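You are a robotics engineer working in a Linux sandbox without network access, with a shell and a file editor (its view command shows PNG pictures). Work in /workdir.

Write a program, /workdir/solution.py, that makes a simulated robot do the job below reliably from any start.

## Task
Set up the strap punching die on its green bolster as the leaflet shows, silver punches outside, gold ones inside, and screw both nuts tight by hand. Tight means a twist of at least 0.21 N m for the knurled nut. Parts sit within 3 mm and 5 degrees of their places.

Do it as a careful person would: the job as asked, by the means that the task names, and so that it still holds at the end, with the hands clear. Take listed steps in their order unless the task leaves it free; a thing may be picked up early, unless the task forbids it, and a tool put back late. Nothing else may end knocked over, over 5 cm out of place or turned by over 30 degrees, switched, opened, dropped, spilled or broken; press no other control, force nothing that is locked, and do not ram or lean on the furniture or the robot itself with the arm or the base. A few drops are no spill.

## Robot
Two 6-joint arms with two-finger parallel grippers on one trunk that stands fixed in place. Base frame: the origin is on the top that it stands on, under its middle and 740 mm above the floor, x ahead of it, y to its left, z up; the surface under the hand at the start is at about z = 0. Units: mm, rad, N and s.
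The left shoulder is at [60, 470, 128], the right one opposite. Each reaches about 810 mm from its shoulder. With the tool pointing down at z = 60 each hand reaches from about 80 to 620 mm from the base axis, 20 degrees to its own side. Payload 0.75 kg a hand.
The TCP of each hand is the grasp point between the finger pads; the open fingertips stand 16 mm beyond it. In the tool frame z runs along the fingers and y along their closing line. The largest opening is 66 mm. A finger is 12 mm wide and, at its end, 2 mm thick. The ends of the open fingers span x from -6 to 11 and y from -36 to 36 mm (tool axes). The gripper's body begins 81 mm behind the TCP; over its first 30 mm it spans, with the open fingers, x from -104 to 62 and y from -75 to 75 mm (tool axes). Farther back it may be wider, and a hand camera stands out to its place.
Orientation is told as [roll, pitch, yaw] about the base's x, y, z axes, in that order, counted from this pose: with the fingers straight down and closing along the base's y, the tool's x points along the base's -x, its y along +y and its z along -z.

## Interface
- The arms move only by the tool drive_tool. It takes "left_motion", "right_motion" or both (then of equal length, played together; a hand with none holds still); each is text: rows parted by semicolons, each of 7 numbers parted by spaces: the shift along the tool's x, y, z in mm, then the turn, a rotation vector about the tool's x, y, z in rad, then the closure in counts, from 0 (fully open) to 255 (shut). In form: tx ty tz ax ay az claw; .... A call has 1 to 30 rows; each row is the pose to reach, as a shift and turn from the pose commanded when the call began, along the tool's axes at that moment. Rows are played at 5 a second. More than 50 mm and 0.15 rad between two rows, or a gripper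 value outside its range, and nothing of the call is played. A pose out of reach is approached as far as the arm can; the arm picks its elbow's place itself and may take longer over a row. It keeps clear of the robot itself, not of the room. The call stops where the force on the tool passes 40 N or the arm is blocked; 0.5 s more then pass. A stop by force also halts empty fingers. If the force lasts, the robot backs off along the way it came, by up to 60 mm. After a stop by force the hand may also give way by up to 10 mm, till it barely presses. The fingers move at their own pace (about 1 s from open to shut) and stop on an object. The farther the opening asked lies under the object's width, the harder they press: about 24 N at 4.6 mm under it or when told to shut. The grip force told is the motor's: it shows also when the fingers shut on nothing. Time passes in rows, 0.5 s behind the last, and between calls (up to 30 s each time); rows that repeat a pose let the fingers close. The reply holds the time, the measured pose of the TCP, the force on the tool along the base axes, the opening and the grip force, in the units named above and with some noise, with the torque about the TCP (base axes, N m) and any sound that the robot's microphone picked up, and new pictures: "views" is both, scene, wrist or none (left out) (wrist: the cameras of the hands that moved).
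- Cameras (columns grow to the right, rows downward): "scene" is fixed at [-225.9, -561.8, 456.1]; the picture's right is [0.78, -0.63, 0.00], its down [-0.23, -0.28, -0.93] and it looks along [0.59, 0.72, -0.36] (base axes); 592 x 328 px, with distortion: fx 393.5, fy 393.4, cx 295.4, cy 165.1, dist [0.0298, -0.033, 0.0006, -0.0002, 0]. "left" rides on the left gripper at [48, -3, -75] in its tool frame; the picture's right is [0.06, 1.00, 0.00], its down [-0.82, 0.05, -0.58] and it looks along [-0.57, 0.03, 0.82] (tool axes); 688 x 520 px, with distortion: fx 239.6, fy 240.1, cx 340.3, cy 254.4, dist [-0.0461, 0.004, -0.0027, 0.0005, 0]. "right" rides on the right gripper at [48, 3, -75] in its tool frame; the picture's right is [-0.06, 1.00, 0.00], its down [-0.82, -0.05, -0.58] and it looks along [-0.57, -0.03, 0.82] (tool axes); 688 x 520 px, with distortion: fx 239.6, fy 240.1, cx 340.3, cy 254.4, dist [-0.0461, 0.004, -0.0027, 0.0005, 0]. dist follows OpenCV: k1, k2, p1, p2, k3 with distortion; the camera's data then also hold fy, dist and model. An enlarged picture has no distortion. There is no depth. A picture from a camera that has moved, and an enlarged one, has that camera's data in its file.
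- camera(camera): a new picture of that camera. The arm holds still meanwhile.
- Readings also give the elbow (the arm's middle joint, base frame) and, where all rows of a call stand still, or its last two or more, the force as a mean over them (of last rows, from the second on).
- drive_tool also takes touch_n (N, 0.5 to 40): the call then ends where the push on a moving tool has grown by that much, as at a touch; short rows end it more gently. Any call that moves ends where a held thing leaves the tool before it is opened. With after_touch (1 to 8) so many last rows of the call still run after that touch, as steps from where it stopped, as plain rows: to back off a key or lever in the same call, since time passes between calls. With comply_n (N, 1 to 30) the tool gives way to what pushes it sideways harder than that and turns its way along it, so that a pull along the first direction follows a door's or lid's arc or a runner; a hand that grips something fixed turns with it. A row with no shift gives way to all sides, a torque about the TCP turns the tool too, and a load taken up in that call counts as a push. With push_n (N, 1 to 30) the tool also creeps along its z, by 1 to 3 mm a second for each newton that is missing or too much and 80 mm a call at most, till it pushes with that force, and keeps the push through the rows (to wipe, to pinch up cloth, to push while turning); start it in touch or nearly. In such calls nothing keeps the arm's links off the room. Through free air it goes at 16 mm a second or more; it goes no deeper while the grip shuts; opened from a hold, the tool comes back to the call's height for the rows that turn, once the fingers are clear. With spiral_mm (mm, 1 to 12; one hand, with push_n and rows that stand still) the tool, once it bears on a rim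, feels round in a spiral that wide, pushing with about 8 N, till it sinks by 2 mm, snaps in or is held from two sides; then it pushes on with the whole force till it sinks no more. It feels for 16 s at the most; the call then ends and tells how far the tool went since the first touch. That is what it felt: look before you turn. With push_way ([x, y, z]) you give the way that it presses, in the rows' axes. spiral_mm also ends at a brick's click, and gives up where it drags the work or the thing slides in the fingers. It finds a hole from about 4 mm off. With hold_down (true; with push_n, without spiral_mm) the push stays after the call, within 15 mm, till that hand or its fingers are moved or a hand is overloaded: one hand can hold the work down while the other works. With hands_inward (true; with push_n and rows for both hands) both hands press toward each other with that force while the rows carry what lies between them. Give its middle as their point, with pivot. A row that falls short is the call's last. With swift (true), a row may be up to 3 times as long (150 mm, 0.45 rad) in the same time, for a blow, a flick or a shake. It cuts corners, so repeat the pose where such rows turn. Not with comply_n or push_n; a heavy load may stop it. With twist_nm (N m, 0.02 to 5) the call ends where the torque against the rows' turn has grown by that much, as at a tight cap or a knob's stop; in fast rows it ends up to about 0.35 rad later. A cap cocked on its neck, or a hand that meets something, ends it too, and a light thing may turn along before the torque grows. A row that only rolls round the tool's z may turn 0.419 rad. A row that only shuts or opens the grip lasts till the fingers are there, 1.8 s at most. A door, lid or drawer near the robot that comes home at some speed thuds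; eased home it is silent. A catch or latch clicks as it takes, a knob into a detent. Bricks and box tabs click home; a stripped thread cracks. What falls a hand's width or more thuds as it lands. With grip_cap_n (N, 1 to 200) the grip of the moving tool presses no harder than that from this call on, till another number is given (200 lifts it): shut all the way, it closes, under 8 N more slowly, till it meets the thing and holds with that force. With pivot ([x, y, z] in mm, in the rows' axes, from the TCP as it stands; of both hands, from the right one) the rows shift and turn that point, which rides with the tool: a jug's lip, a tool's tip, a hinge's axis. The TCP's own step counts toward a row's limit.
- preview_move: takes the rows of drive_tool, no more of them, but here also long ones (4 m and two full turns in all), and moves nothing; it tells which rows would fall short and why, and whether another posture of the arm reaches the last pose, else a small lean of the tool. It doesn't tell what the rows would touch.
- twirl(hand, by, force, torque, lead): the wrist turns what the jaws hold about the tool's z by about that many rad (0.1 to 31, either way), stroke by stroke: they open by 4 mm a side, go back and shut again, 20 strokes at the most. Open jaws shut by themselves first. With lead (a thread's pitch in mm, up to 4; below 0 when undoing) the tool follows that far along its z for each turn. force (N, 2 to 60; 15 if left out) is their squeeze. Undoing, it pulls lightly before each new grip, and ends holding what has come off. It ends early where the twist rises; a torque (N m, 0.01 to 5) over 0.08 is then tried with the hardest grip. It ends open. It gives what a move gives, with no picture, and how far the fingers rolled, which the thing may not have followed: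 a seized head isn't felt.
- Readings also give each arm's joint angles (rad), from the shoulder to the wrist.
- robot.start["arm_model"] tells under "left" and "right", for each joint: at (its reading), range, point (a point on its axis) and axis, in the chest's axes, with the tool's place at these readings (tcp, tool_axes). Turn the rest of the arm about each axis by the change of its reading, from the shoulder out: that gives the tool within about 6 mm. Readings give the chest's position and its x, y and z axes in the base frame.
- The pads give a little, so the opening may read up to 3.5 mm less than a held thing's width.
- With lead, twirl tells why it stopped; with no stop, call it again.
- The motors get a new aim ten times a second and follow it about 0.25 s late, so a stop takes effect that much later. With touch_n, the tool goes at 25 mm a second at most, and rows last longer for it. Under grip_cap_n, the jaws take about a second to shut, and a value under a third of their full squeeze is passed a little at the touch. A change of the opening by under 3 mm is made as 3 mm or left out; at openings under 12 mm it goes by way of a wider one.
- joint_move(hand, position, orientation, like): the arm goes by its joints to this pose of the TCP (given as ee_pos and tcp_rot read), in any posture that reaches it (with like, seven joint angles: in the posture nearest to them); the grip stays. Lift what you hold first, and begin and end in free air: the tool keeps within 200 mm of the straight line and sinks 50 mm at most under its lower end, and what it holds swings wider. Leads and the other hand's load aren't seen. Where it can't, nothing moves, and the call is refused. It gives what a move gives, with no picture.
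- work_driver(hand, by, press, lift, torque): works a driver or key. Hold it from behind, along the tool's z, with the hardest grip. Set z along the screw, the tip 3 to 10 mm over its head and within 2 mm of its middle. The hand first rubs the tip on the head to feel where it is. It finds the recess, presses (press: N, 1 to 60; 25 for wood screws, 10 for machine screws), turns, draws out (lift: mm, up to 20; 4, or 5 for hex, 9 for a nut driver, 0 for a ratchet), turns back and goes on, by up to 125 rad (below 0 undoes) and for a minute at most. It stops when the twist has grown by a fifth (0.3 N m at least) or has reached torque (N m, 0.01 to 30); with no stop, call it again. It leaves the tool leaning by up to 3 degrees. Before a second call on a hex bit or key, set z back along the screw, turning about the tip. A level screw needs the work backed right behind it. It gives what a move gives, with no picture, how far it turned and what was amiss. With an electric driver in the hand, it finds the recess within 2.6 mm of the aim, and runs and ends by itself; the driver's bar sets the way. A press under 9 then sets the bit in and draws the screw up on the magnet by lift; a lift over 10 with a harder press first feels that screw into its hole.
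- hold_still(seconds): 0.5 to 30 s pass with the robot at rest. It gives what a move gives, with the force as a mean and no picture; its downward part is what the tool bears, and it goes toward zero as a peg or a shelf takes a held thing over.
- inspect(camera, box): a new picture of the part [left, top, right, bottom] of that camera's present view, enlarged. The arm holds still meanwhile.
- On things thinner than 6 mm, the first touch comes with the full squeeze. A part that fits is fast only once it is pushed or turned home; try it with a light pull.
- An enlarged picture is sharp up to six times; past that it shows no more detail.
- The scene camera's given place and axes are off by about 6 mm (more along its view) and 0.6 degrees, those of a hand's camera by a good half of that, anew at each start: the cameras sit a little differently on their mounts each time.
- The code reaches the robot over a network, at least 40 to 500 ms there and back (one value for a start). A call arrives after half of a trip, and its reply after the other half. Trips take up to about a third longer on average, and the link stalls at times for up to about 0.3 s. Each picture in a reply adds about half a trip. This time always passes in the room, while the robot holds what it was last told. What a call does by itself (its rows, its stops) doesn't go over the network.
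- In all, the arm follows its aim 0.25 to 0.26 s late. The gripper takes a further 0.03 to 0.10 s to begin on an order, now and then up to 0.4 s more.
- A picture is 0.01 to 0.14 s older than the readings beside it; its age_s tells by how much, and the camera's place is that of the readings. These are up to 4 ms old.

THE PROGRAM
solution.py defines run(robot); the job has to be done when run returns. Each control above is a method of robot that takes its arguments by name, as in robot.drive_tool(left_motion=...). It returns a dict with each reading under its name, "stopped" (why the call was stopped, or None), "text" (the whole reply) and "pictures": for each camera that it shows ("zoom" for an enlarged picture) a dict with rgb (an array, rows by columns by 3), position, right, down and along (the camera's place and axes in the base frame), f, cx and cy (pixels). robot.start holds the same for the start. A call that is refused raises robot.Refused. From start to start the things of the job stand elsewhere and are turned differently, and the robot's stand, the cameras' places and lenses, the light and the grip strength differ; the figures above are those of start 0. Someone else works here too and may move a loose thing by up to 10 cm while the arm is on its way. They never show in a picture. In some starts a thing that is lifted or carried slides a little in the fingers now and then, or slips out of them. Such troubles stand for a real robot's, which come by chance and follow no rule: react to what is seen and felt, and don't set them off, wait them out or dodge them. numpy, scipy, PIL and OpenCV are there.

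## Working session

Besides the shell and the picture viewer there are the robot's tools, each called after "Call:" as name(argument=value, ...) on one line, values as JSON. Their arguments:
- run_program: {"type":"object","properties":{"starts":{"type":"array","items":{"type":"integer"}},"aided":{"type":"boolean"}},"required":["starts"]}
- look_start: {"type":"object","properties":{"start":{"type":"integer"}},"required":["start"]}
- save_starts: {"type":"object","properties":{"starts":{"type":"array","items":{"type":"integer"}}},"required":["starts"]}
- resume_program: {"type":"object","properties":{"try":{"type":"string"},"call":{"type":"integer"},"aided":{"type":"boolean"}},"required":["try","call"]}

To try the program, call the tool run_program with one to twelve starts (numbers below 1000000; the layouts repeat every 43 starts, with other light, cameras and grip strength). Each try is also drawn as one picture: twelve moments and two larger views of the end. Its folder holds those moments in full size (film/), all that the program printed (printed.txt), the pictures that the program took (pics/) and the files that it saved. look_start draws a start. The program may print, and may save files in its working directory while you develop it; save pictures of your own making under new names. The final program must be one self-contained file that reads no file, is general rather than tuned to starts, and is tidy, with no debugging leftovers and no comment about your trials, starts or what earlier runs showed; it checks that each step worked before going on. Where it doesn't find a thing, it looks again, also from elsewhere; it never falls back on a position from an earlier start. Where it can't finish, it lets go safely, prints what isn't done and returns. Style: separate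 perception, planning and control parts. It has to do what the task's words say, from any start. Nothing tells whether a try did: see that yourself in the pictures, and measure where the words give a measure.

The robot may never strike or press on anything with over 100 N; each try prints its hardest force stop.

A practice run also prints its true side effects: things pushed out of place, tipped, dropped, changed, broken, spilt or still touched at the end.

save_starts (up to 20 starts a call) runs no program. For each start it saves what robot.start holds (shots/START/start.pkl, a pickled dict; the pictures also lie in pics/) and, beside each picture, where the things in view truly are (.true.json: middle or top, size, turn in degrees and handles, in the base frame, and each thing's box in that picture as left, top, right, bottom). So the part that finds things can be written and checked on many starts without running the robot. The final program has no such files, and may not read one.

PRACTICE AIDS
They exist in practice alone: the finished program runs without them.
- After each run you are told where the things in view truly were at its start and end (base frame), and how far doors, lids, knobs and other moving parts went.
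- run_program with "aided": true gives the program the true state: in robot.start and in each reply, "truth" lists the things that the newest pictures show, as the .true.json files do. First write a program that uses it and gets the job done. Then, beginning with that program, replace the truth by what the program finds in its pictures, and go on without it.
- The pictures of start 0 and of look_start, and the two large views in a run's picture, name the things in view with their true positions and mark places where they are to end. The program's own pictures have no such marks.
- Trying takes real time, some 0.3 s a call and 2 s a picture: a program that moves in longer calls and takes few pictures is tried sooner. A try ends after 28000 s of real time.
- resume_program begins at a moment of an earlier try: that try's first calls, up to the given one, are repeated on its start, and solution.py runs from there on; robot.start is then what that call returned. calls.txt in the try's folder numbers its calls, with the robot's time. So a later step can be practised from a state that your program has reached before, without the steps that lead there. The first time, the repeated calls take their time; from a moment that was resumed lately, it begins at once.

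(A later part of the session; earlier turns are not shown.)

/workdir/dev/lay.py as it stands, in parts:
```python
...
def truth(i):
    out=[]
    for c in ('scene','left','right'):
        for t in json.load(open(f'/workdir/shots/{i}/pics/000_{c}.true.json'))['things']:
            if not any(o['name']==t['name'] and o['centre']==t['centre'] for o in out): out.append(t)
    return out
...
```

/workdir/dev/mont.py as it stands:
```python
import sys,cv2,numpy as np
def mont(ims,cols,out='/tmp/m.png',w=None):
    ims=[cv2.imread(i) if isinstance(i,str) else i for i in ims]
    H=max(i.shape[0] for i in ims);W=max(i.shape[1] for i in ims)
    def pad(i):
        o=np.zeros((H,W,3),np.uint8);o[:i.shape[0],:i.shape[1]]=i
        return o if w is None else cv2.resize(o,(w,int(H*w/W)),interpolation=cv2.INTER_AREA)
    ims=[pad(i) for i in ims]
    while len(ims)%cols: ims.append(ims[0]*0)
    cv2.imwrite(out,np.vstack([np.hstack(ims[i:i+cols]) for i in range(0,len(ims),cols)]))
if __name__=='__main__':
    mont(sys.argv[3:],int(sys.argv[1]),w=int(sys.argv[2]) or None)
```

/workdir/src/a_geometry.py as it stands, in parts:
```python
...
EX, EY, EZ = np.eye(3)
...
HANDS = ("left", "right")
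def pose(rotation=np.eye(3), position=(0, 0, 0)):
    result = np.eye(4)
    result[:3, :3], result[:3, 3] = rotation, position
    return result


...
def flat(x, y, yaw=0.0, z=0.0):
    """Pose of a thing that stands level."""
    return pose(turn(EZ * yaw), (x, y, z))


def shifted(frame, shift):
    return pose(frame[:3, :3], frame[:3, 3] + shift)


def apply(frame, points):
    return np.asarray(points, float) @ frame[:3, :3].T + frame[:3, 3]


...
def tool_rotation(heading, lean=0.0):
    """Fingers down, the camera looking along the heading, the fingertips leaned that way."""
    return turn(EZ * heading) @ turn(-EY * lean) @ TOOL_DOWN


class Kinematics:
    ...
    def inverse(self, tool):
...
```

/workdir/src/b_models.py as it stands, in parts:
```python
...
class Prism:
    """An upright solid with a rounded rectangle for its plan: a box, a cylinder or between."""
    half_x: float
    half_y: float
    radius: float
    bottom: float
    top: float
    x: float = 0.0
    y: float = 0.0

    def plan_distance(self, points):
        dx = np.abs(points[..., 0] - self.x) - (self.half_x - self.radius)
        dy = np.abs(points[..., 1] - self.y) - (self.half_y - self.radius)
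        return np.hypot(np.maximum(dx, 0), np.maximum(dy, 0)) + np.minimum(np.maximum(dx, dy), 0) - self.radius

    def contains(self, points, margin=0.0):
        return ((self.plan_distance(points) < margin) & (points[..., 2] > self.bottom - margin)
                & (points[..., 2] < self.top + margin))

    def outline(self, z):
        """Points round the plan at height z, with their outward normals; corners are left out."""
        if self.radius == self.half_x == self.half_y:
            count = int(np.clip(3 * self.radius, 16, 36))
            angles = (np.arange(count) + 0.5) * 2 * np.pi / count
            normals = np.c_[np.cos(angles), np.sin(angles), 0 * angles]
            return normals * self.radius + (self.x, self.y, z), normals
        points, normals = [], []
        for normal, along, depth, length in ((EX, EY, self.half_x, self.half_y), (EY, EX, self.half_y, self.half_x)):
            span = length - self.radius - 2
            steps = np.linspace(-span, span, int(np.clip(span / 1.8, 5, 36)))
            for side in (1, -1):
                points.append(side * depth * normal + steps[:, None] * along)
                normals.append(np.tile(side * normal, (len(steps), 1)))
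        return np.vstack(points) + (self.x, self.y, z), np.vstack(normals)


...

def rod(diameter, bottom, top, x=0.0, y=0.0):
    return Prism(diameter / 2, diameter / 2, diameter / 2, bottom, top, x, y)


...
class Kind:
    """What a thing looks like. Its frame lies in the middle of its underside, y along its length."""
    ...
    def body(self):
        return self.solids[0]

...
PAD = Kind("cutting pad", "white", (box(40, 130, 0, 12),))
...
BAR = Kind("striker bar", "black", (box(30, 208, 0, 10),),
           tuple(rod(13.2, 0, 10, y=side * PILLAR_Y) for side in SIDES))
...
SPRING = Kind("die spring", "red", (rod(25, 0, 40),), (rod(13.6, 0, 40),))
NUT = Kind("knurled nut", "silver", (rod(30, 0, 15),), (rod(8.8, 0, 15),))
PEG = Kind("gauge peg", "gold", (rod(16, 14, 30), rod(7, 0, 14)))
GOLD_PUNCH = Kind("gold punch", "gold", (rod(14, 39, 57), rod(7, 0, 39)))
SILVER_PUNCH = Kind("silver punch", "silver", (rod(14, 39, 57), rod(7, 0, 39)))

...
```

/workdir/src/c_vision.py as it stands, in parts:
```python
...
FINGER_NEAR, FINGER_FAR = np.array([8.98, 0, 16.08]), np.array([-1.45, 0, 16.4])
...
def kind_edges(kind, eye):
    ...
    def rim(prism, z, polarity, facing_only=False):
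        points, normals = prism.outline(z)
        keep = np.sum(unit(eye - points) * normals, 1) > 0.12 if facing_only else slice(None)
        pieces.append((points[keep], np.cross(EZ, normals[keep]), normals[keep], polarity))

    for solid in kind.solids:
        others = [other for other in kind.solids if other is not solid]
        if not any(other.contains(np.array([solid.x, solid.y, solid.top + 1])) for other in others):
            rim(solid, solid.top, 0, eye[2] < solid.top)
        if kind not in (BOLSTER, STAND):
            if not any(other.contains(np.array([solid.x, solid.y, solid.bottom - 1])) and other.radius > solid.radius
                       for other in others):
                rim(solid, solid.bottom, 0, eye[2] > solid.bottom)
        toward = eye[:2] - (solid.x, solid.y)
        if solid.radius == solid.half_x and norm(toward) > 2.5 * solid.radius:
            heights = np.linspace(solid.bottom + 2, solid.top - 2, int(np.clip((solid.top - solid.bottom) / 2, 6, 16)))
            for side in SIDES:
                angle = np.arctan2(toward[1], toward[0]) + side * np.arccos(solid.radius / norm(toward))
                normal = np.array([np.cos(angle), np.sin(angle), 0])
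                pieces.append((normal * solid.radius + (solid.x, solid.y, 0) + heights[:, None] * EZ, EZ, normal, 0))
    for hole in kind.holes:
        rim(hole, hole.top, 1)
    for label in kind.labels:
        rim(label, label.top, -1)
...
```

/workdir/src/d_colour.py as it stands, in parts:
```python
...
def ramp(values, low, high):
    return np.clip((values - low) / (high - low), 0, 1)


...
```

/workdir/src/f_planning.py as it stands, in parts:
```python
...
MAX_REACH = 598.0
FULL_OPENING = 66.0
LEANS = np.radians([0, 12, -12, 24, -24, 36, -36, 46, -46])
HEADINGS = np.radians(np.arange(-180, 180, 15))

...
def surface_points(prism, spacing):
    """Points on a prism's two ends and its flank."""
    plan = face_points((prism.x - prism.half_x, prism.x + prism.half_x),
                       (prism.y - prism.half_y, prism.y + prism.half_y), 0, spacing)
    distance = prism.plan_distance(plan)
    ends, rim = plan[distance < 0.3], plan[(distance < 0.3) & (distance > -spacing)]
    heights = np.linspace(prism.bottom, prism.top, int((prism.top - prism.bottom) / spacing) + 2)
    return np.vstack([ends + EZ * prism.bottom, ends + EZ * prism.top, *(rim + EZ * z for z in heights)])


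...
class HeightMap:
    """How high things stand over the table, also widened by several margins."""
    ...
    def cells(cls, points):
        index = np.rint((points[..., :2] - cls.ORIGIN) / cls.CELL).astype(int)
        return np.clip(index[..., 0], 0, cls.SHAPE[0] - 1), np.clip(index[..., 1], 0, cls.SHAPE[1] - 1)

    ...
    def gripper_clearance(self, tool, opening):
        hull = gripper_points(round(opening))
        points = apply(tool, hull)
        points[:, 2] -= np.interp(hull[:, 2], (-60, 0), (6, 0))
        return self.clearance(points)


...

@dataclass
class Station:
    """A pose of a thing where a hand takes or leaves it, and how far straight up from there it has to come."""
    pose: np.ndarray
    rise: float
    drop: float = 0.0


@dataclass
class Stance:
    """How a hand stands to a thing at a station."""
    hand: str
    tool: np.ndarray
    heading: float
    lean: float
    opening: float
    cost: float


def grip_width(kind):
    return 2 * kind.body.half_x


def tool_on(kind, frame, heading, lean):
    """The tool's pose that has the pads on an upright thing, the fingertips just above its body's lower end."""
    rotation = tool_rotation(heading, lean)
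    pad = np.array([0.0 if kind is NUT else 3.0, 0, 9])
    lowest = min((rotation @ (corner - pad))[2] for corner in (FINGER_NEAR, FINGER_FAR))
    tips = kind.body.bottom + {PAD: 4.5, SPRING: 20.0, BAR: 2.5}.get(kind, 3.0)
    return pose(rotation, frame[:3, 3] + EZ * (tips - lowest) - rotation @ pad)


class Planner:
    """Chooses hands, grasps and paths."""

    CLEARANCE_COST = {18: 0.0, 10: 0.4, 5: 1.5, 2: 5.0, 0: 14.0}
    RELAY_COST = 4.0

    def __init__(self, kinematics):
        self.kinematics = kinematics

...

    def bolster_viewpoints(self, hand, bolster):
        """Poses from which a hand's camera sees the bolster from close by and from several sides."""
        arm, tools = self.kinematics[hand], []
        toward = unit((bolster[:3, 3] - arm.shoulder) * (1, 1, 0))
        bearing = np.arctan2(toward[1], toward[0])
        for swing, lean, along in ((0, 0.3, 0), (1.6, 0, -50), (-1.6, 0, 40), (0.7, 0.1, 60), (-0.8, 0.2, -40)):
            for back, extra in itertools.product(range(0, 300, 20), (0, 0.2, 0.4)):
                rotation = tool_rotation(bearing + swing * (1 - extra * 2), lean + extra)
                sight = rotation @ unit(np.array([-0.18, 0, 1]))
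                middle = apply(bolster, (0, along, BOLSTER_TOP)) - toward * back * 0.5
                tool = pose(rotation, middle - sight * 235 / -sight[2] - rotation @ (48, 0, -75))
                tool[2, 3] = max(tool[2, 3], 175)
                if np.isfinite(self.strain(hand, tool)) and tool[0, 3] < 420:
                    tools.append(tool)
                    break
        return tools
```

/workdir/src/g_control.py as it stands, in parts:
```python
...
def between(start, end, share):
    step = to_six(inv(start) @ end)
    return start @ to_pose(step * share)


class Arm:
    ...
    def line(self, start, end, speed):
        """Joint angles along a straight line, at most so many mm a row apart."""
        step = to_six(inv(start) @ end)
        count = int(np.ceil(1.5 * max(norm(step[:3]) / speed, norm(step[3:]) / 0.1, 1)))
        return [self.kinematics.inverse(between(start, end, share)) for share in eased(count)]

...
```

View /tmp/m.png

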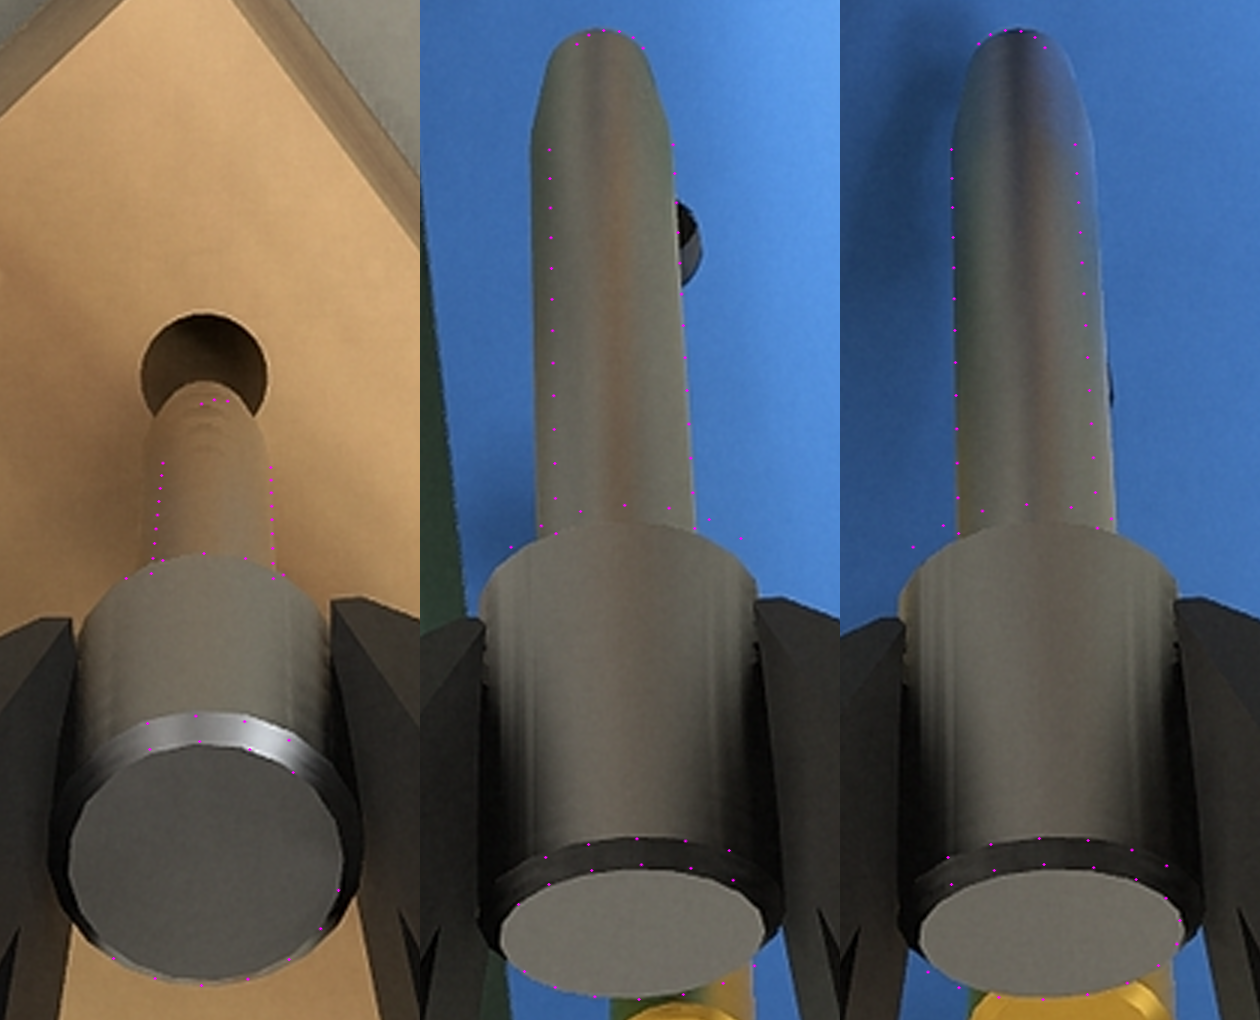

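```bash
cd /workdir; cat dev/t5.py dev/lay.py; python3 - <<'E'
exec(open('/workdir/dev/dv.py').read())
from lay import truth
for i in (1,18):
    t=truth(i)
    print(i,t if not isinstance(t,dict) else {k:v for k,v in t.items() if k in('guide plate','striker bar','bolster')})
E
```

```text
from dv import *
from lay import truth
BB=pickle.load(open('dev/bolsters.pkl','rb'))
KN={'cutting pad':PAD,'guide plate':PLATE,'striker bar':BAR,'wide hole punch':SILVER_PUNCH,'fine hole punch':GOLD_PUNCH,'gauge peg':PEG,'spacer bush':BUSH,'die spring':SPRING,'knurled nut':NUT,'punch stand':STAND}
STEPS=[(PAD,[(0,0,18)],22,0),(PEG,[(42,40,8),(42,-40,8)],22,0),(BUSH,[(0,88,22),(0,-88,22)],114.5,12),(PLATE,[(0,0,38)],114.5,0),(GOLD_PUNCH,[(0,16,30),(0,-16,30)],50,0),(SILVER_PUNCH,[(0,48,30),(0,-48,30)],50,0),(SPRING,[(0,88,50),(0,-88,50)],114.5,0),(BAR,[(0,0,90)],114.5,0),(NUT,[(0,88,100),(0,-88,100)],114.5,0)]
for i in map(int,sys.argv[1:]):
    t0=time.time();s=pickle.load(open(f'shots/{i}/start.pkl','rb'));K=kins(s);P=Planner(K);T=truth(i);B=flat(*BB[i][:2],0) if i!=37 else flat(315,189)
    things=[Thing(KN[t['name']],flat(*t['centre'][:2],np.radians(t['yaw']-90),t['foot_top_z'][0])) for t in T if t['name'] in KN]+[Thing(BOLSTER,B)]
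    g=HeightMap.grid();bg=np.zeros(g.shape[:2],np.float32)
    for t in T:
        if t['name']=='leaflet': bg=np.maximum(bg,np.where((abs(g[...,1]-t['centre'][1])<210)&(g[...,0]>t['centre'][0]-100),np.minimum(15+2.2*(g[...,0]-t['centre'][0]+100),280),0)).astype(np.float32)
    bg[norm(g[...,:2],axis=-1)<48]=600
    o=[]
    for kind,seats,entry,drop in STEPS:
        loose=[t for t in things if t.kind is kind]
        loose.sort(key=lambda t:-t.position[1])
        for t,se in zip(loose,seats):
            tg=Station(B@flat(se[0],se[1],0,se[2]),entry+10-se[2],drop);w=''
            H=HeightMap(bg,[x for x in things if x is not t])
            for leg in range(3):
                src=Station(t.pose,44+8-t.position[2] if kind.has_shank else 35)
                c,a,b,e=P.route(kind,src,tg,H,[] if kind.has_shank else None)
                if a is None: w+='NONE';break
                w+=a.hand[0].upper()+('%d'%round(np.degrees(a.lean)) if a.lean else '')+('(%.0f/%.0f)'%(a.cost,b.cost) if max(a.cost,b.cost)>4 else '');t.pose=e.pose
                if e is tg: break
            t.pose=tg.pose;o.append(kind.name.split()[-1][:3]+':'+w)
    print(i,int(B[1,3]),*o,'%.0fs'%(time.time()-t0),flush=True)
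import json,glob,numpy as np,cv2,pickle
def truth(i):
    out=[]
    for c in ('scene','left','right'):
        for t in json.load(open(f'/workdir/shots/{i}/pics/000_{c}.true.json'))['things']:
            if not any(o['name']==t['name'] and o['centre']==t['centre'] for o in out): out.append(t)
    return out
if __name__=='__main__':
    from collections import defaultdict
    D=defaultdict(list)
    for i in range(40):
        T=truth(i)
        s=pickle.load(open(f'shots/{i}/start.pkl','rb'))
        print(i,len(T),s['left_ee_pos'],s['right_ee_pos'],s['chest position'],s['arm_model']['left']['point'][1],round(s['pictures']['left']['f']),s['pictures']['left']['rgb'].shape,[ (t['centre'],t['yaw']) for t in T if t['name']=='punch stand'])
        for t in T: D[t['name']].append(t['centre']+t['size']+[t['yaw']])
    for k,v in D.items():
        v=np.array(v);print(k,len(v),v.min(0),v.max(0))
1 [{'name': 'cutting pad', 'centre': [39.0, 113.0, 6.0], 'size': [130.0, 40.0, 12.0], 'yaw': 6.0, 'tilt': 0, 'foot_top_z': [0.0, 12.0], 'box': [255, 260, 324, 298]}, {'name': 'guide plate', 'centre': [402.0, -38.0, 6.0], 'size': [208.0, 40.0, 12.0], 'yaw': -94.0, 'tilt': 0, 'foot_top_z': [0.0, 12.0], 'box': [177, 180, 244, 213]}, {'name': 'striker bar', 'centre': [175.0, 14.0, 5.0], 'size': [208.0, 30.0, 10.0], 'yaw': 103.0, 'tilt': 0, 'foot_top_z': [0.0, 10.0], 'box': [239, 209, 291, 261]}, {'name': 'wide hole punch', 'centre': [470.0, -215.0, 34.0], 'size': [14.0, 14.0, 57.0], 'yaw': -95.0, 'tilt': 0, 'foot_top_z': [5.0, 62.0], 'box': [238, 151, 243, 158]}, {'name': 'fine hole punch', 'centre': [466.0, -258.0, 34.0], 'size': [14.0, 14.0, 57.0], 'yaw': -95.0, 'tilt': 0, 'foot_top_z': [5.0, 62.0], 'box': [249, 147, 253, 154]}, {'name': 'fine hole punch', 'centre': [420.0, -210.0, 34.0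], 'size': [14.0, 14.0, 57.0], 'yaw': -95.0, 'tilt': 0, 'foot_top_z': [5.0, 62.0], 'box': [249, 155, 254, 162]}, {'name': 'wide hole punch', 'centre': [413.0, -298.0, 34.0], 'size': [14.0, 14.0, 57.0], 'yaw': -95.0, 'tilt': 0, 'foot_top_z': [5.0, 62.0], 'box': [270, 147, 274, 154]}, {'name': 'gauge peg', 'centre': [417.0, -254.0, 45.0], 'size': [16.0, 16.0, 30.0], 'yaw': -95.0, 'tilt': 0, 'foot_top_z': [30.0, 60.0], 'box': [260, 151, 265, 158]}, {'name': 'spacer bush', 'centre': [304.0, 210.0, 8.0], 'size': [24.0, 24.0, 16.0], 'yaw': 7.0, 'tilt': 0, 'foot_top_z': [0.0, 16.0], 'box': [152, 246, 166, 260]}, {'name': 'die spring', 'centre': [239.0, 209.0, 20.0], 'size': [25.0, 25.0, 40.0], 'yaw': 29.0, 'tilt': 0, 'foot_top_z': [0.0, 40.0], 'box': [172, 247, 187, 271]}, {'name': 'gauge peg', 'centre': [463.0, -302.0, 45.0], 'size': [16.0, 16.0, 30.0], 'yaw': -95.0, 'tilt': 0, 'foot_top_z': [30.0, 60.0], 'box': [258, 144, 263, 150]}, {'name': 'spacer bush', 'centre': [354.0, 156.0, 8.0], 'size': [24.0, 24.0, 16.0], 'yaw': -106.0, 'tilt': 0, 'foot_top_z': [0.0, 16.0], 'box': [160, 227, 171, 240]}, {'name': 'die spring', 'centre': [468.0, 106.0, 20.0], 'size': [25.0, 25.0, 40.0], 'yaw': 24.0, 'tilt': 0, 'foot_top_z': [0.0, 40.0], 'box': [146, 196, 158, 215]}, {'name': 'knurled nut', 'centre': [173.0, -244.0, 8.0], 'size': [30.0, 30.0, 15.0], 'yaw': 79.0, 'tilt': 0, 'foot_top_z': [0.0, 15.0], 'box': [323, 185, 334, 194]}, {'name': 'knurled nut', 'centre': [98.0, -322.0, 8.0], 'size': [30.0, 30.0, 15.0], 'yaw': 78.0, 'tilt': 0, 'foot_top_z': [0.0, 15.0], 'box': [362, 183, 372, 192]}, {'name': 'punch stand', 'centre': [441.0, -256.0, 22.0], 'size': [132.0, 84.0, 44.0], 'yaw': -95.0, 'tilt': 0, 'foot_top_z': [0.0, 44.0], 'box': [232, 147, 281, 178]}]
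18 [{'name': 'cutting pad', 'centre': [191.0, -2.0, 6.0], 'size': [130.0, 40.0, 12.0], 'yaw': -154.0, 'tilt': 0, 'foot_top_z': [0.0, 12.0], 'box': [277, 205, 301, 230]}, {'name': 'guide plate', 'centre': [274.0, 366.0, 6.0], 'size': [208.0, 40.0, 12.0], 'yaw': -154.0, 'tilt': 0, 'foot_top_z': [0.0, 12.0], 'box': [203, 169, 237, 194]}, {'name': 'striker bar', 'centre': [405.0, -154.0, 5.0], 'size': [208.0, 30.0, 10.0], 'yaw': -90.0, 'tilt': 0, 'foot_top_z': [0.0, 10.0], 'box': [345, 196, 409, 218]}, {'name': 'wide hole punch', 'centre': [356.0, -162.0, 34.0], 'size': [14.0, 14.0, 57.0], 'yaw': -89.0, 'tilt': 0, 'foot_top_z': [5.0, 62.0], 'box': [366, 194, 372, 201]}, {'name': 'fine hole punch', 'centre': [356.0, -206.0, 34.0], 'size': [14.0, 14.0, 57.0], 'yaw': -89.0, 'tilt': 0, 'foot_top_z': [5.0, 62.0], 'box': [381, 197, 387, 205]}, {'name': 'fine hole punch', 'centre': [306.0, -162.0, 34.0], 'size': [14.0, 14.0, 57.0], 'yaw': -89.0, 'tilt': 0, 'foot_top_z': [5.0, 62.0], 'box': [358, 200, 363, 207]}, {'name': 'wide hole punch', 'centre': [307.0, -250.0, 34.0], 'size': [14.0, 14.0, 57.0], 'yaw': -89.0, 'tilt': 0, 'foot_top_z': [5.0, 62.0], 'box': [387, 207, 393, 216]}, {'name': 'gauge peg', 'centre': [306.0, -206.0, 45.0], 'size': [16.0, 16.0, 30.0], 'yaw': -89.0, 'tilt': 0, 'foot_top_z': [30.0, 60.0], 'box': [372, 204, 378, 212]}, {'name': 'spacer bush', 'centre': [167.0, 91.0, 8.0], 'size': [24.0, 24.0, 16.0], 'yaw': -107.0, 'tilt': 0, 'foot_top_z': [0.0, 16.0], 'box': [255, 207, 263, 215]}, {'name': 'die spring', 'centre': [339.0, 201.0, 20.0], 'size': [25.0, 25.0, 40.0], 'yaw': 102.0, 'tilt': 0, 'foot_top_z': [0.0, 40.0], 'box': [266, 175, 274, 189]}, {'name': 'gauge peg', 'centre': [357.0, -250.0, 45.0], 'size': [16.0, 16.0, 30.0], 'yaw': -89.0, 'tilt': 0, 'foot_top_z':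 [30.0, 60.0], 'box': [395, 202, 402, 210]}, {'name': 'spacer bush', 'centre': [244.0, 201.0, 8.0], 'size': [24.0, 24.0, 16.0], 'yaw': -61.0, 'tilt': 0, 'foot_top_z': [0.0, 16.0], 'box': [245, 190, 253, 198]}, {'name': 'die spring', 'centre': [450.0, 249.0, 20.0], 'size': [25.0, 25.0, 40.0], 'yaw': 100.0, 'tilt': 0, 'foot_top_z': [0.0, 40.0], 'box': [276, 163, 283, 176]}, {'name': 'knurled nut', 'centre': [213.0, -138.0, 8.0], 'size': [30.0, 30.0, 15.0], 'yaw': -136.0, 'tilt': 0, 'foot_top_z': [0.0, 15.0], 'box': [328, 222, 341, 232]}, {'name': 'knurled nut', 'centre': [199.0, -272.0, 8.0], 'size': [30.0, 30.0, 15.0], 'yaw': -51.0, 'tilt': 0, 'foot_top_z': [0.0, 15.0], 'box': [371, 239, 383, 250]}, {'name': 'punch stand', 'centre': [331.0, -206.0, 22.0], 'size': [132.0, 84.0, 44.0], 'yaw': -89.0, 'tilt': 0, 'foot_top_z': [0.0, 44.0], 'box': [350, 197, 408, 234]}]
```

```bash
cd /workdir; python3 - <<'E'
def sub(p,a,b):
    s=open(p).read();assert s.count(a)==1,(p,a,s.count(a));open(p,'w').write(s.replace(a,b))
p='src/b_models.py'
sub(p,'''    """An upright solid with a rounded rectangle for its plan: a box, a cylinder or between."""''',
'''    """An upright solid with a rounded rectangle for its plan; it may have a chamfer on top and a tapered point."""''')
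sub(p,'''    y: float = 0.0

    def plan_distance''','''    y: float = 0.0
    chamfer: float = 0.0
    taper: float = 0.0
    point: float = 0.0

    def inset(self, z):
        return (np.clip(z - self.top + self.chamfer, 0, self.chamfer)
                + np.interp(z, (self.bottom, self.bottom + self.point), (self.taper, 0)))

    def plan_distance''')
sub(p,'''        return ((self.plan_distance(points) < margin) & (points[..., 2] > self.bottom - margin)
                & (points[..., 2] < self.top + margin))''','''        z = points[..., 2]
        return (self.plan_distance(points) + self.inset(z) < margin) & (z > self.bottom - margin) & (z < self.top + margin)''')
sub(p,'''            count = int(np.clip(3 * self.radius, 16, 36))''','''            count = int(np.clip(4 * self.radius, 24, 36))''')
sub(p,'''            return normals * self.radius + (self.x, self.y, z), normals''','''            return normals * (self.radius - self.inset(z)) + (self.x, self.y, z), normals''')
sub(p,'''def rod(diameter, bottom, top, x=0.0, y=0.0):
    return Prism(diameter / 2, diameter / 2, diameter / 2, bottom, top, x, y)''','''def rod(diameter, bottom, top, x=0.0, y=0.0, **bevels):
    return Prism(diameter / 2, diameter / 2, diameter / 2, bottom, top, x, y, **bevels)''')
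sub(p,'''PEG = Kind("gauge peg", "gold", (rod(16, 14, 30), rod(7, 0, 14)))
GOLD_PUNCH = Kind("gold punch", "gold", (rod(14, 39, 57), rod(7, 0, 39)))
SILVER_PUNCH = Kind("silver punch", "silver", (rod(14, 39, 57), rod(7, 0, 39)))''','''PEG = Kind("gauge peg", "gold", (rod(16, 14, 30, chamfer=1), rod(7, 0, 14, taper=1, point=1.5)))
GOLD_PUNCH = Kind("gold punch", "gold", (rod(14, 39, 57, chamfer=1), rod(8, 0, 39, taper=2.2, point=6)))
SILVER_PUNCH = Kind("silver punch", "silver", (rod(14, 39, 57, chamfer=1), rod(8, 0, 39, taper=1.5, point=6)))''')
p='src/c_vision.py'
sub(p,'''            rim(solid, solid.top, 0, eye[2] < solid.top)
''','''            rim(solid, solid.top, 0, eye[2] < solid.top)
            if solid.chamfer:
                rim(solid, solid.top - solid.chamfer, 0, True)
''')
sub(p,'''            heights = np.linspace(solid.bottom + 2, solid.top - 2, int(np.clip((solid.top - solid.bottom) / 2, 6, 16)))''',
'''            heights = np.linspace(solid.bottom + solid.point + 2, solid.top - 2,
                                  int(np.clip((solid.top - solid.bottom) / 2, 6, 16)))''')
p='src/f_planning.py'
sub(p,'''    distance = prism.plan_distance(plan)
    ends, rim = plan[distance < 0.3], plan[(distance < 0.3) & (distance > -spacing)]
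    heights = np.linspace(prism.bottom, prism.top, int((prism.top - prism.bottom) / spacing) + 2)
    return np.vstack([ends + EZ * prism.bottom, ends + EZ * prism.top, *(rim + EZ * z for z in heights)])''',
'''    ends = plan[prism.plan_distance(plan) < 0.3]
    heights = np.linspace(prism.bottom, prism.top, int((prism.top - prism.bottom) / spacing) + 2)
    return np.vstack([ends + EZ * prism.bottom, ends + EZ * prism.top, *(prism.outline(z)[0] for z in heights)])''')
s=open(p).read()
a=s.index('@dataclass\nclass Stance');b=s.index('    def bolster_viewpoints')
s=s[:a]+'''@dataclass
class Stance:
    """How a hand stands to a thing at a station; the hold is the thing's pose in the tool's frame."""
    hand: str
    tool: np.ndarray
    hold: np.ndarray
    opening: float
    cost: float


@dataclass
class Leg:
    """One carry or drag of a thing by one hand."""
    cost: float = np.inf
    take: Stance = None
    leave: Stance = None
    end: Station = None
    dragged: bool = False


def grip_width(kind):
    return 2 * kind.body.half_x


def hold_on(kind, lean=0.0, along=0.0, tips=None):
    """The hold that has the pads on a thing's body, the fingertips a little above the body's lower end."""
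    rotation = tool_rotation(np.pi / 2, lean)
    pad = PADS * (0, 1, 1) if kind is NUT else PADS
    lowest = min((rotation @ (corner - pad))[2] for corner in (FINGER_NEAR, FINGER_FAR))
    tips = kind.body.bottom + (tips or {PAD: 4.5, SPRING: 20.0, BAR: 2.5, NUT: 4.5}.get(kind, 3.0))
    return inv(pose(rotation, np.array([0, along, tips - lowest]) - rotation @ pad))


def carrying_holds(kind, leans=LEANS):
    """Holds by a thing's middle, each with its cost."""
    return [(7 * lean ** 2 + 2 * abs(lean) + 0.5 * (lean < 0), hold_on(kind, lean)) for lean in leans]


def dragging_holds(kind):
    """Holds anywhere along a long thing, also by its upper edge alone."""
    return [(abs(along) / 50 + tips / 4, hold_on(kind, 0, along, tips)) for along in (0, 30, -30, 55, -55, 85, -85)
            for tips in (3, kind.body.top - 4.5) if abs(along) < kind.body.half_y - 8]


class Planner:
    """Chooses hands, grasps and paths."""

    CLEARANCE_COST = {18: 0.0, 10: 0.4, 5: 1.5, 2: 5.0, 0: 14.0}
    RELAY_COST = 4.0

    def __init__(self, kinematics):
        self.kinematics = kinematics

    def strain(self, hand, tool):
        """0 for an easy pose, more toward the arm's limits, infinite beyond them."""
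        arm = self.kinematics[hand]
        wrist = arm.wrist(tool)
        if not 190 < norm(wrist) < MAX_REACH or norm(wrist[:2]) < 110:
            return np.inf
        waist, rise, _, forearm, pitch, roll = arm.inverse(tool)
        if (abs(waist) > 2.4 or rise < 0.22 or abs(forearm) > 1.5 or not 0.4 < pitch < arm.pitch_limit - 0.1
                or abs(roll) > arm.roll_limit - 0.2):
            return np.inf
        return 1.5 * ramp(norm(wrist), 565, MAX_REACH) + 0.15 * abs(roll) + 2 * ramp(abs(roll), 2.4, 3.0)

    def stance(self, hand, kind, station, hold, heights, taking, spins=None):
        """The best spin and opening for a hand with a given hold at a station, or None."""
        best = None
        for spin in spins or (SPINS if kind.is_round else (0, np.pi)):
            tool = station.pose @ flat(0, 0, spin) @ inv(hold)
            low = shifted(tool, EZ * station.drop)
            cost = max(self.strain(hand, low), self.strain(hand, shifted(tool, EZ * station.rise)))
            for slack, penalty in ((20, 0.0), (13, 0.6), (8, 2.5)) if taking else ((11, 0.0), (7, 1.5)):
                if cost + penalty >= (best.cost if best else np.inf):
                    break
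                opening = min(grip_width(kind) + slack, FULL_OPENING)
                clearance = heights.gripper_clearance(low, opening)
                if clearance >= 0:
                    total = cost + penalty + self.CLEARANCE_COST[clearance]
                    if best is None or total < best.cost:
                        best = Stance(hand, tool, hold, opening, total)
        return best

    def transfer(self, kind, source, target, heights, holds, spins=None):
        """The cheapest way for one hand to bring a thing from one station to another."""
        best = Leg()
        for (cost, hold), hand in itertools.product(holds, HANDS):
            leave = cost < best.cost and self.stance(hand, kind, target, hold, heights, False, spins)
            take = leave and cost + leave.cost < best.cost and self.stance(hand, kind, source, hold, heights, True, spins)
            if take and cost + take.cost + leave.cost < best.cost:
                best = Leg(cost + take.cost + leave.cost, take, leave, target)
        return best

    def free_spots(self, kind, heights, count=5):
        """Roomy places on the table between the arms."""
        room = cv2.distanceTransform((heights.heights < 1).astype(np.uint8), cv2.DIST_L2, 5) * HeightMap.CELL
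        plan = surface_points(kind.body, 10.0)
        spots = []
        for x, y, yaw in itertools.product(range(110, 480, 15), range(-135, 136, 15),
                                           [0] if kind.is_round else np.radians([0, 45, 90, 135])):
            frame = flat(x, y, yaw)
            space = room[HeightMap.cells(apply(frame, plan))].min()
            farthest = max(norm(arm.shoulder[:2] - (x, y)) for arm in self.kinematics.values())
            if space > 8:
                spots.append((min(space, 45) - 0.6 * max(farthest - 520, 0) - 0.3 * max(170 - x, 0), frame))
        chosen = []
        for _, frame in sorted(spots, key=lambda spot: -spot[0]):
            if len(chosen) < count and all(norm(frame[:3, 3] - other[:3, 3]) > 35 for other in chosen):
                chosen.append(frame)
        return [Station(frame, 35) for frame in chosen]

    @staticmethod
    def drag_spots(kind, source, heights):
        """Places near a thing that it can slide to in a straight line."""
        points = surface_points(kind.body, 10.0) + EZ
        for x, y in ((20, 0), (-20, 0), (38, 0), (-38, 0), (0, 45), (0, -45), (20, 45), (-20, 45), (20, -45), (-20, -45)):
            way = [source.pose @ flat(x * share, y * share) for share in (0.25, 0.5, 0.75, 1)]
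            if all(heights.clearance(apply(frame, points)) >= 2 for frame in way):
                yield Station(way[-1], 35)

    def route(self, kind, source, target, heights, stops):
        """The next leg toward a target: straight there, to one of the stops, or a drag out of a tight corner."""
        last_holds = carrying_holds(kind, LEANS[:1] if kind is NUT else LEANS)
        best = self.transfer(kind, source, target, heights, last_holds)
        detours = [(stop, carrying_holds(kind), None) for stop in stops]
        if not kind.is_round:
            detours += [(stop, dragging_holds(kind), [spin]) for stop in self.drag_spots(kind, source, heights)
                        for spin in (0, np.pi)]
        for stop, holds, spins in detours:
            if best.cost > self.RELAY_COST + 2:
                onward = self.RELAY_COST + self.transfer(kind, stop, target, heights, last_holds).cost
                leg = self.transfer(kind, source, stop, heights, holds, spins) if onward < best.cost else Leg()
                if leg.cost + onward < best.cost:
                    best = Leg(leg.cost + onward, leg.take, leg.leave, stop, spins is not None)
        return best

'''+s[b:]
s=s.replace('HEADINGS = np.radians(np.arange(-180, 180, 15))','SPINS = np.radians(np.arange(-180, 180, 15))\nPADS = np.array([3.0, 0, 9])')
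open(p,'w').write(s)
p='dev/t5.py'
sub(p,'''                c,a,b,e=P.route(kind,src,tg,H,[] if kind.has_shank else None)
''','''                L=P.route(kind,src,tg,H,[] if kind.has_shank else P.free_spots(kind,H));a,b,e=L.take,L.leave,L.end
                if a: a.lean=np.arcsin(-a.hold[0,2]);w+='drag' if L.dragged else ''
''')
sub(p,"if a.lean else","if abs(a.lean)>.01 else")
E
python3 dev/t5.py 1 18 3 5 8 9 19
```

```text
1 6 pad:dragLL peg:R12 peg:R bus:L bus:L24 pla:dragL(17/1)R pun:R12 pun:R pun:R12 pun:R spr:L spr:L24 bar:L nut:RL nut:R12R 1s
18 5 pad:L peg:R-36 peg:R bus:L bus:R12 pla:L pun:R12 pun:R pun:R12 pun:R spr:L spr:L24 bar:NONE nut:RL nut:R 1s
3 -60 pad:dragLL peg:R peg:R bus:L bus:R36 pla:dragLL-12 pun:R pun:R pun:R pun:R spr:L spr:R bar:R nut:RL nut:R 1s
5 -14 pad:L peg:R12 peg:R bus:L24(18/1) bus:R pla:R(4/1) pun:R pun:R pun:R12 pun:R spr:L spr:L24 bar:R nut:L nut:R 2s
8 -97 pad:LR peg:R peg:R-12 bus:R bus:R pla:LR pun:R pun:R pun:R pun:R spr:L12 spr:R12(6/0) bar:R nut:R nut:R12R 2s
9 -111 pad:R peg:R peg:R bus:L12 bus:R12 pla:LR pun:R pun:R pun:R pun:R spr:L12 spr:LR bar:dragRR 1s
19 -44 pad:L peg:R peg:R bus:L bus:R12 pla:R-12(7/0) pun:R pun:R pun:R pun:R spr:L-24 spr:R bar:R nut:RL nut:R 1s
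```

```bash
cd /workdir; cat > dev/ed.py <<'E'
def sub(p,a,b):
    p='/workdir/'+p;s=open(p).read();assert s.count(a)==1,(p,a,s.count(a));open(p,'w').write(s.replace(a,b))
def between(p,a,b,new):
    p='/workdir/'+p;s=open(p).read();i=s.index(a);j=s.index(b,i) if b else len(s);open(p,'w').write(s[:i]+new+s[j:])
E
python3 - <<'E'
exec(open('dev/ed.py').read())
p='src/f_planning.py'
sub(p,'''((20, 0.0), (13, 0.6), (8, 2.5)) if taking''','''((20, 0.0), (13, 0.6), (8, 2.5), (1, 18.0)) if taking''')
sub(p,'''                opening = min(grip_width(kind) + slack, FULL_OPENING)
                clearance = heights.gripper_clearance(low, opening)''','''                opening = grip_width(kind) + max(slack, 7)
                clearance = heights.gripper_clearance(low, grip_width(kind) + slack)''')
sub(p,'''        """The best spin and opening for a hand with a given hold at a station, or None."""''','''        """The best spin and opening for a hand with a given hold at a station, or None.

        As a last resort, a finger's sloping back may brush along a neighbour on its way down.
        """''')
E
python3 dev/t5.py 1 18 5; python3 -c "
import pickle;print(pickle.load(open('runs/006_start18/cal.pkl','rb'))['values'][:3],pickle.load(open('dev/bolsters.pkl','rb'))[18])"
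```

```text
1 6 pad:dragLL peg:R12 peg:R bus:L bus:L24 pla:dragL(17/1)R pun:R12 pun:R pun:R12 pun:R spr:L spr:L24 bar:L nut:RL nut:R12R 1s
18 5 pad:L peg:R-36 peg:R bus:L bus:R12 pla:L pun:R12 pun:R pun:R12 pun:R spr:L spr:L24 bar:NONE nut:RL nut:R 1s
5 -14 pad:L peg:R12 peg:R bus:L24(18/1) bus:R pla:R(4/1) pun:R pun:R pun:R12 pun:R spr:L spr:L24 bar:R nut:L nut:R 2s
[ 3.08549422e+02 -8.69087549e+00  1.92095046e-03] [339.41486992   5.13165437   9.5       ]
```

```bash
cd /workdir; python3 - <<'E'
import pickle,glob,numpy as np
B=pickle.load(open('dev/bolsters.pkl','rb'))
for f in glob.glob('runs/00[67]_*/cal.pkl'):
    i=int(f.split('start')[1].split('/')[0]);v=pickle.load(open(f,'rb'))['values'][:3];print(i,np.round(B[i][:2]),v.round(1));B[i]=np.array(v)
pickle.dump(B,open('dev/bolsters.pkl','wb'))
E
python3 dev/t5.py 1 18
```

```text
37 [329. 215.] [308.  189.3   0. ]
9 [ 322. -111.] [ 317.6 -113.2   -0. ]
12 [315.  92.] [313.2  92.3   0. ]
8 [320. -97.] [ 314.9 -114.5   -0. ]
14 [311.  -6.] [309.6 -12.5  -0. ]
2 [324.  50.] [316.1  41.2  -0. ]
15 [316.  83.] [313.8  92.    0. ]
1 [314.   7.] [316.4  -8.5   0. ]
18 [339.   5.] [308.5  -8.7   0. ]
7 [303. -10.] [313.7 -10.   -0. ]
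1 -8 pad:dragLL peg:R12 peg:R bus:L bus:L24 pla:dragL(32/1)R pun:R pun:R pun:R12 pun:R spr:L spr:L24 bar:R nut:RL nut:R12R 1s
18 -8 pad:R peg:R peg:R bus:L bus:R12 pla:L pun:R12 pun:R pun:R12 pun:R spr:L spr:L24 bar:dragRR nut:RL nut:R 1s
```

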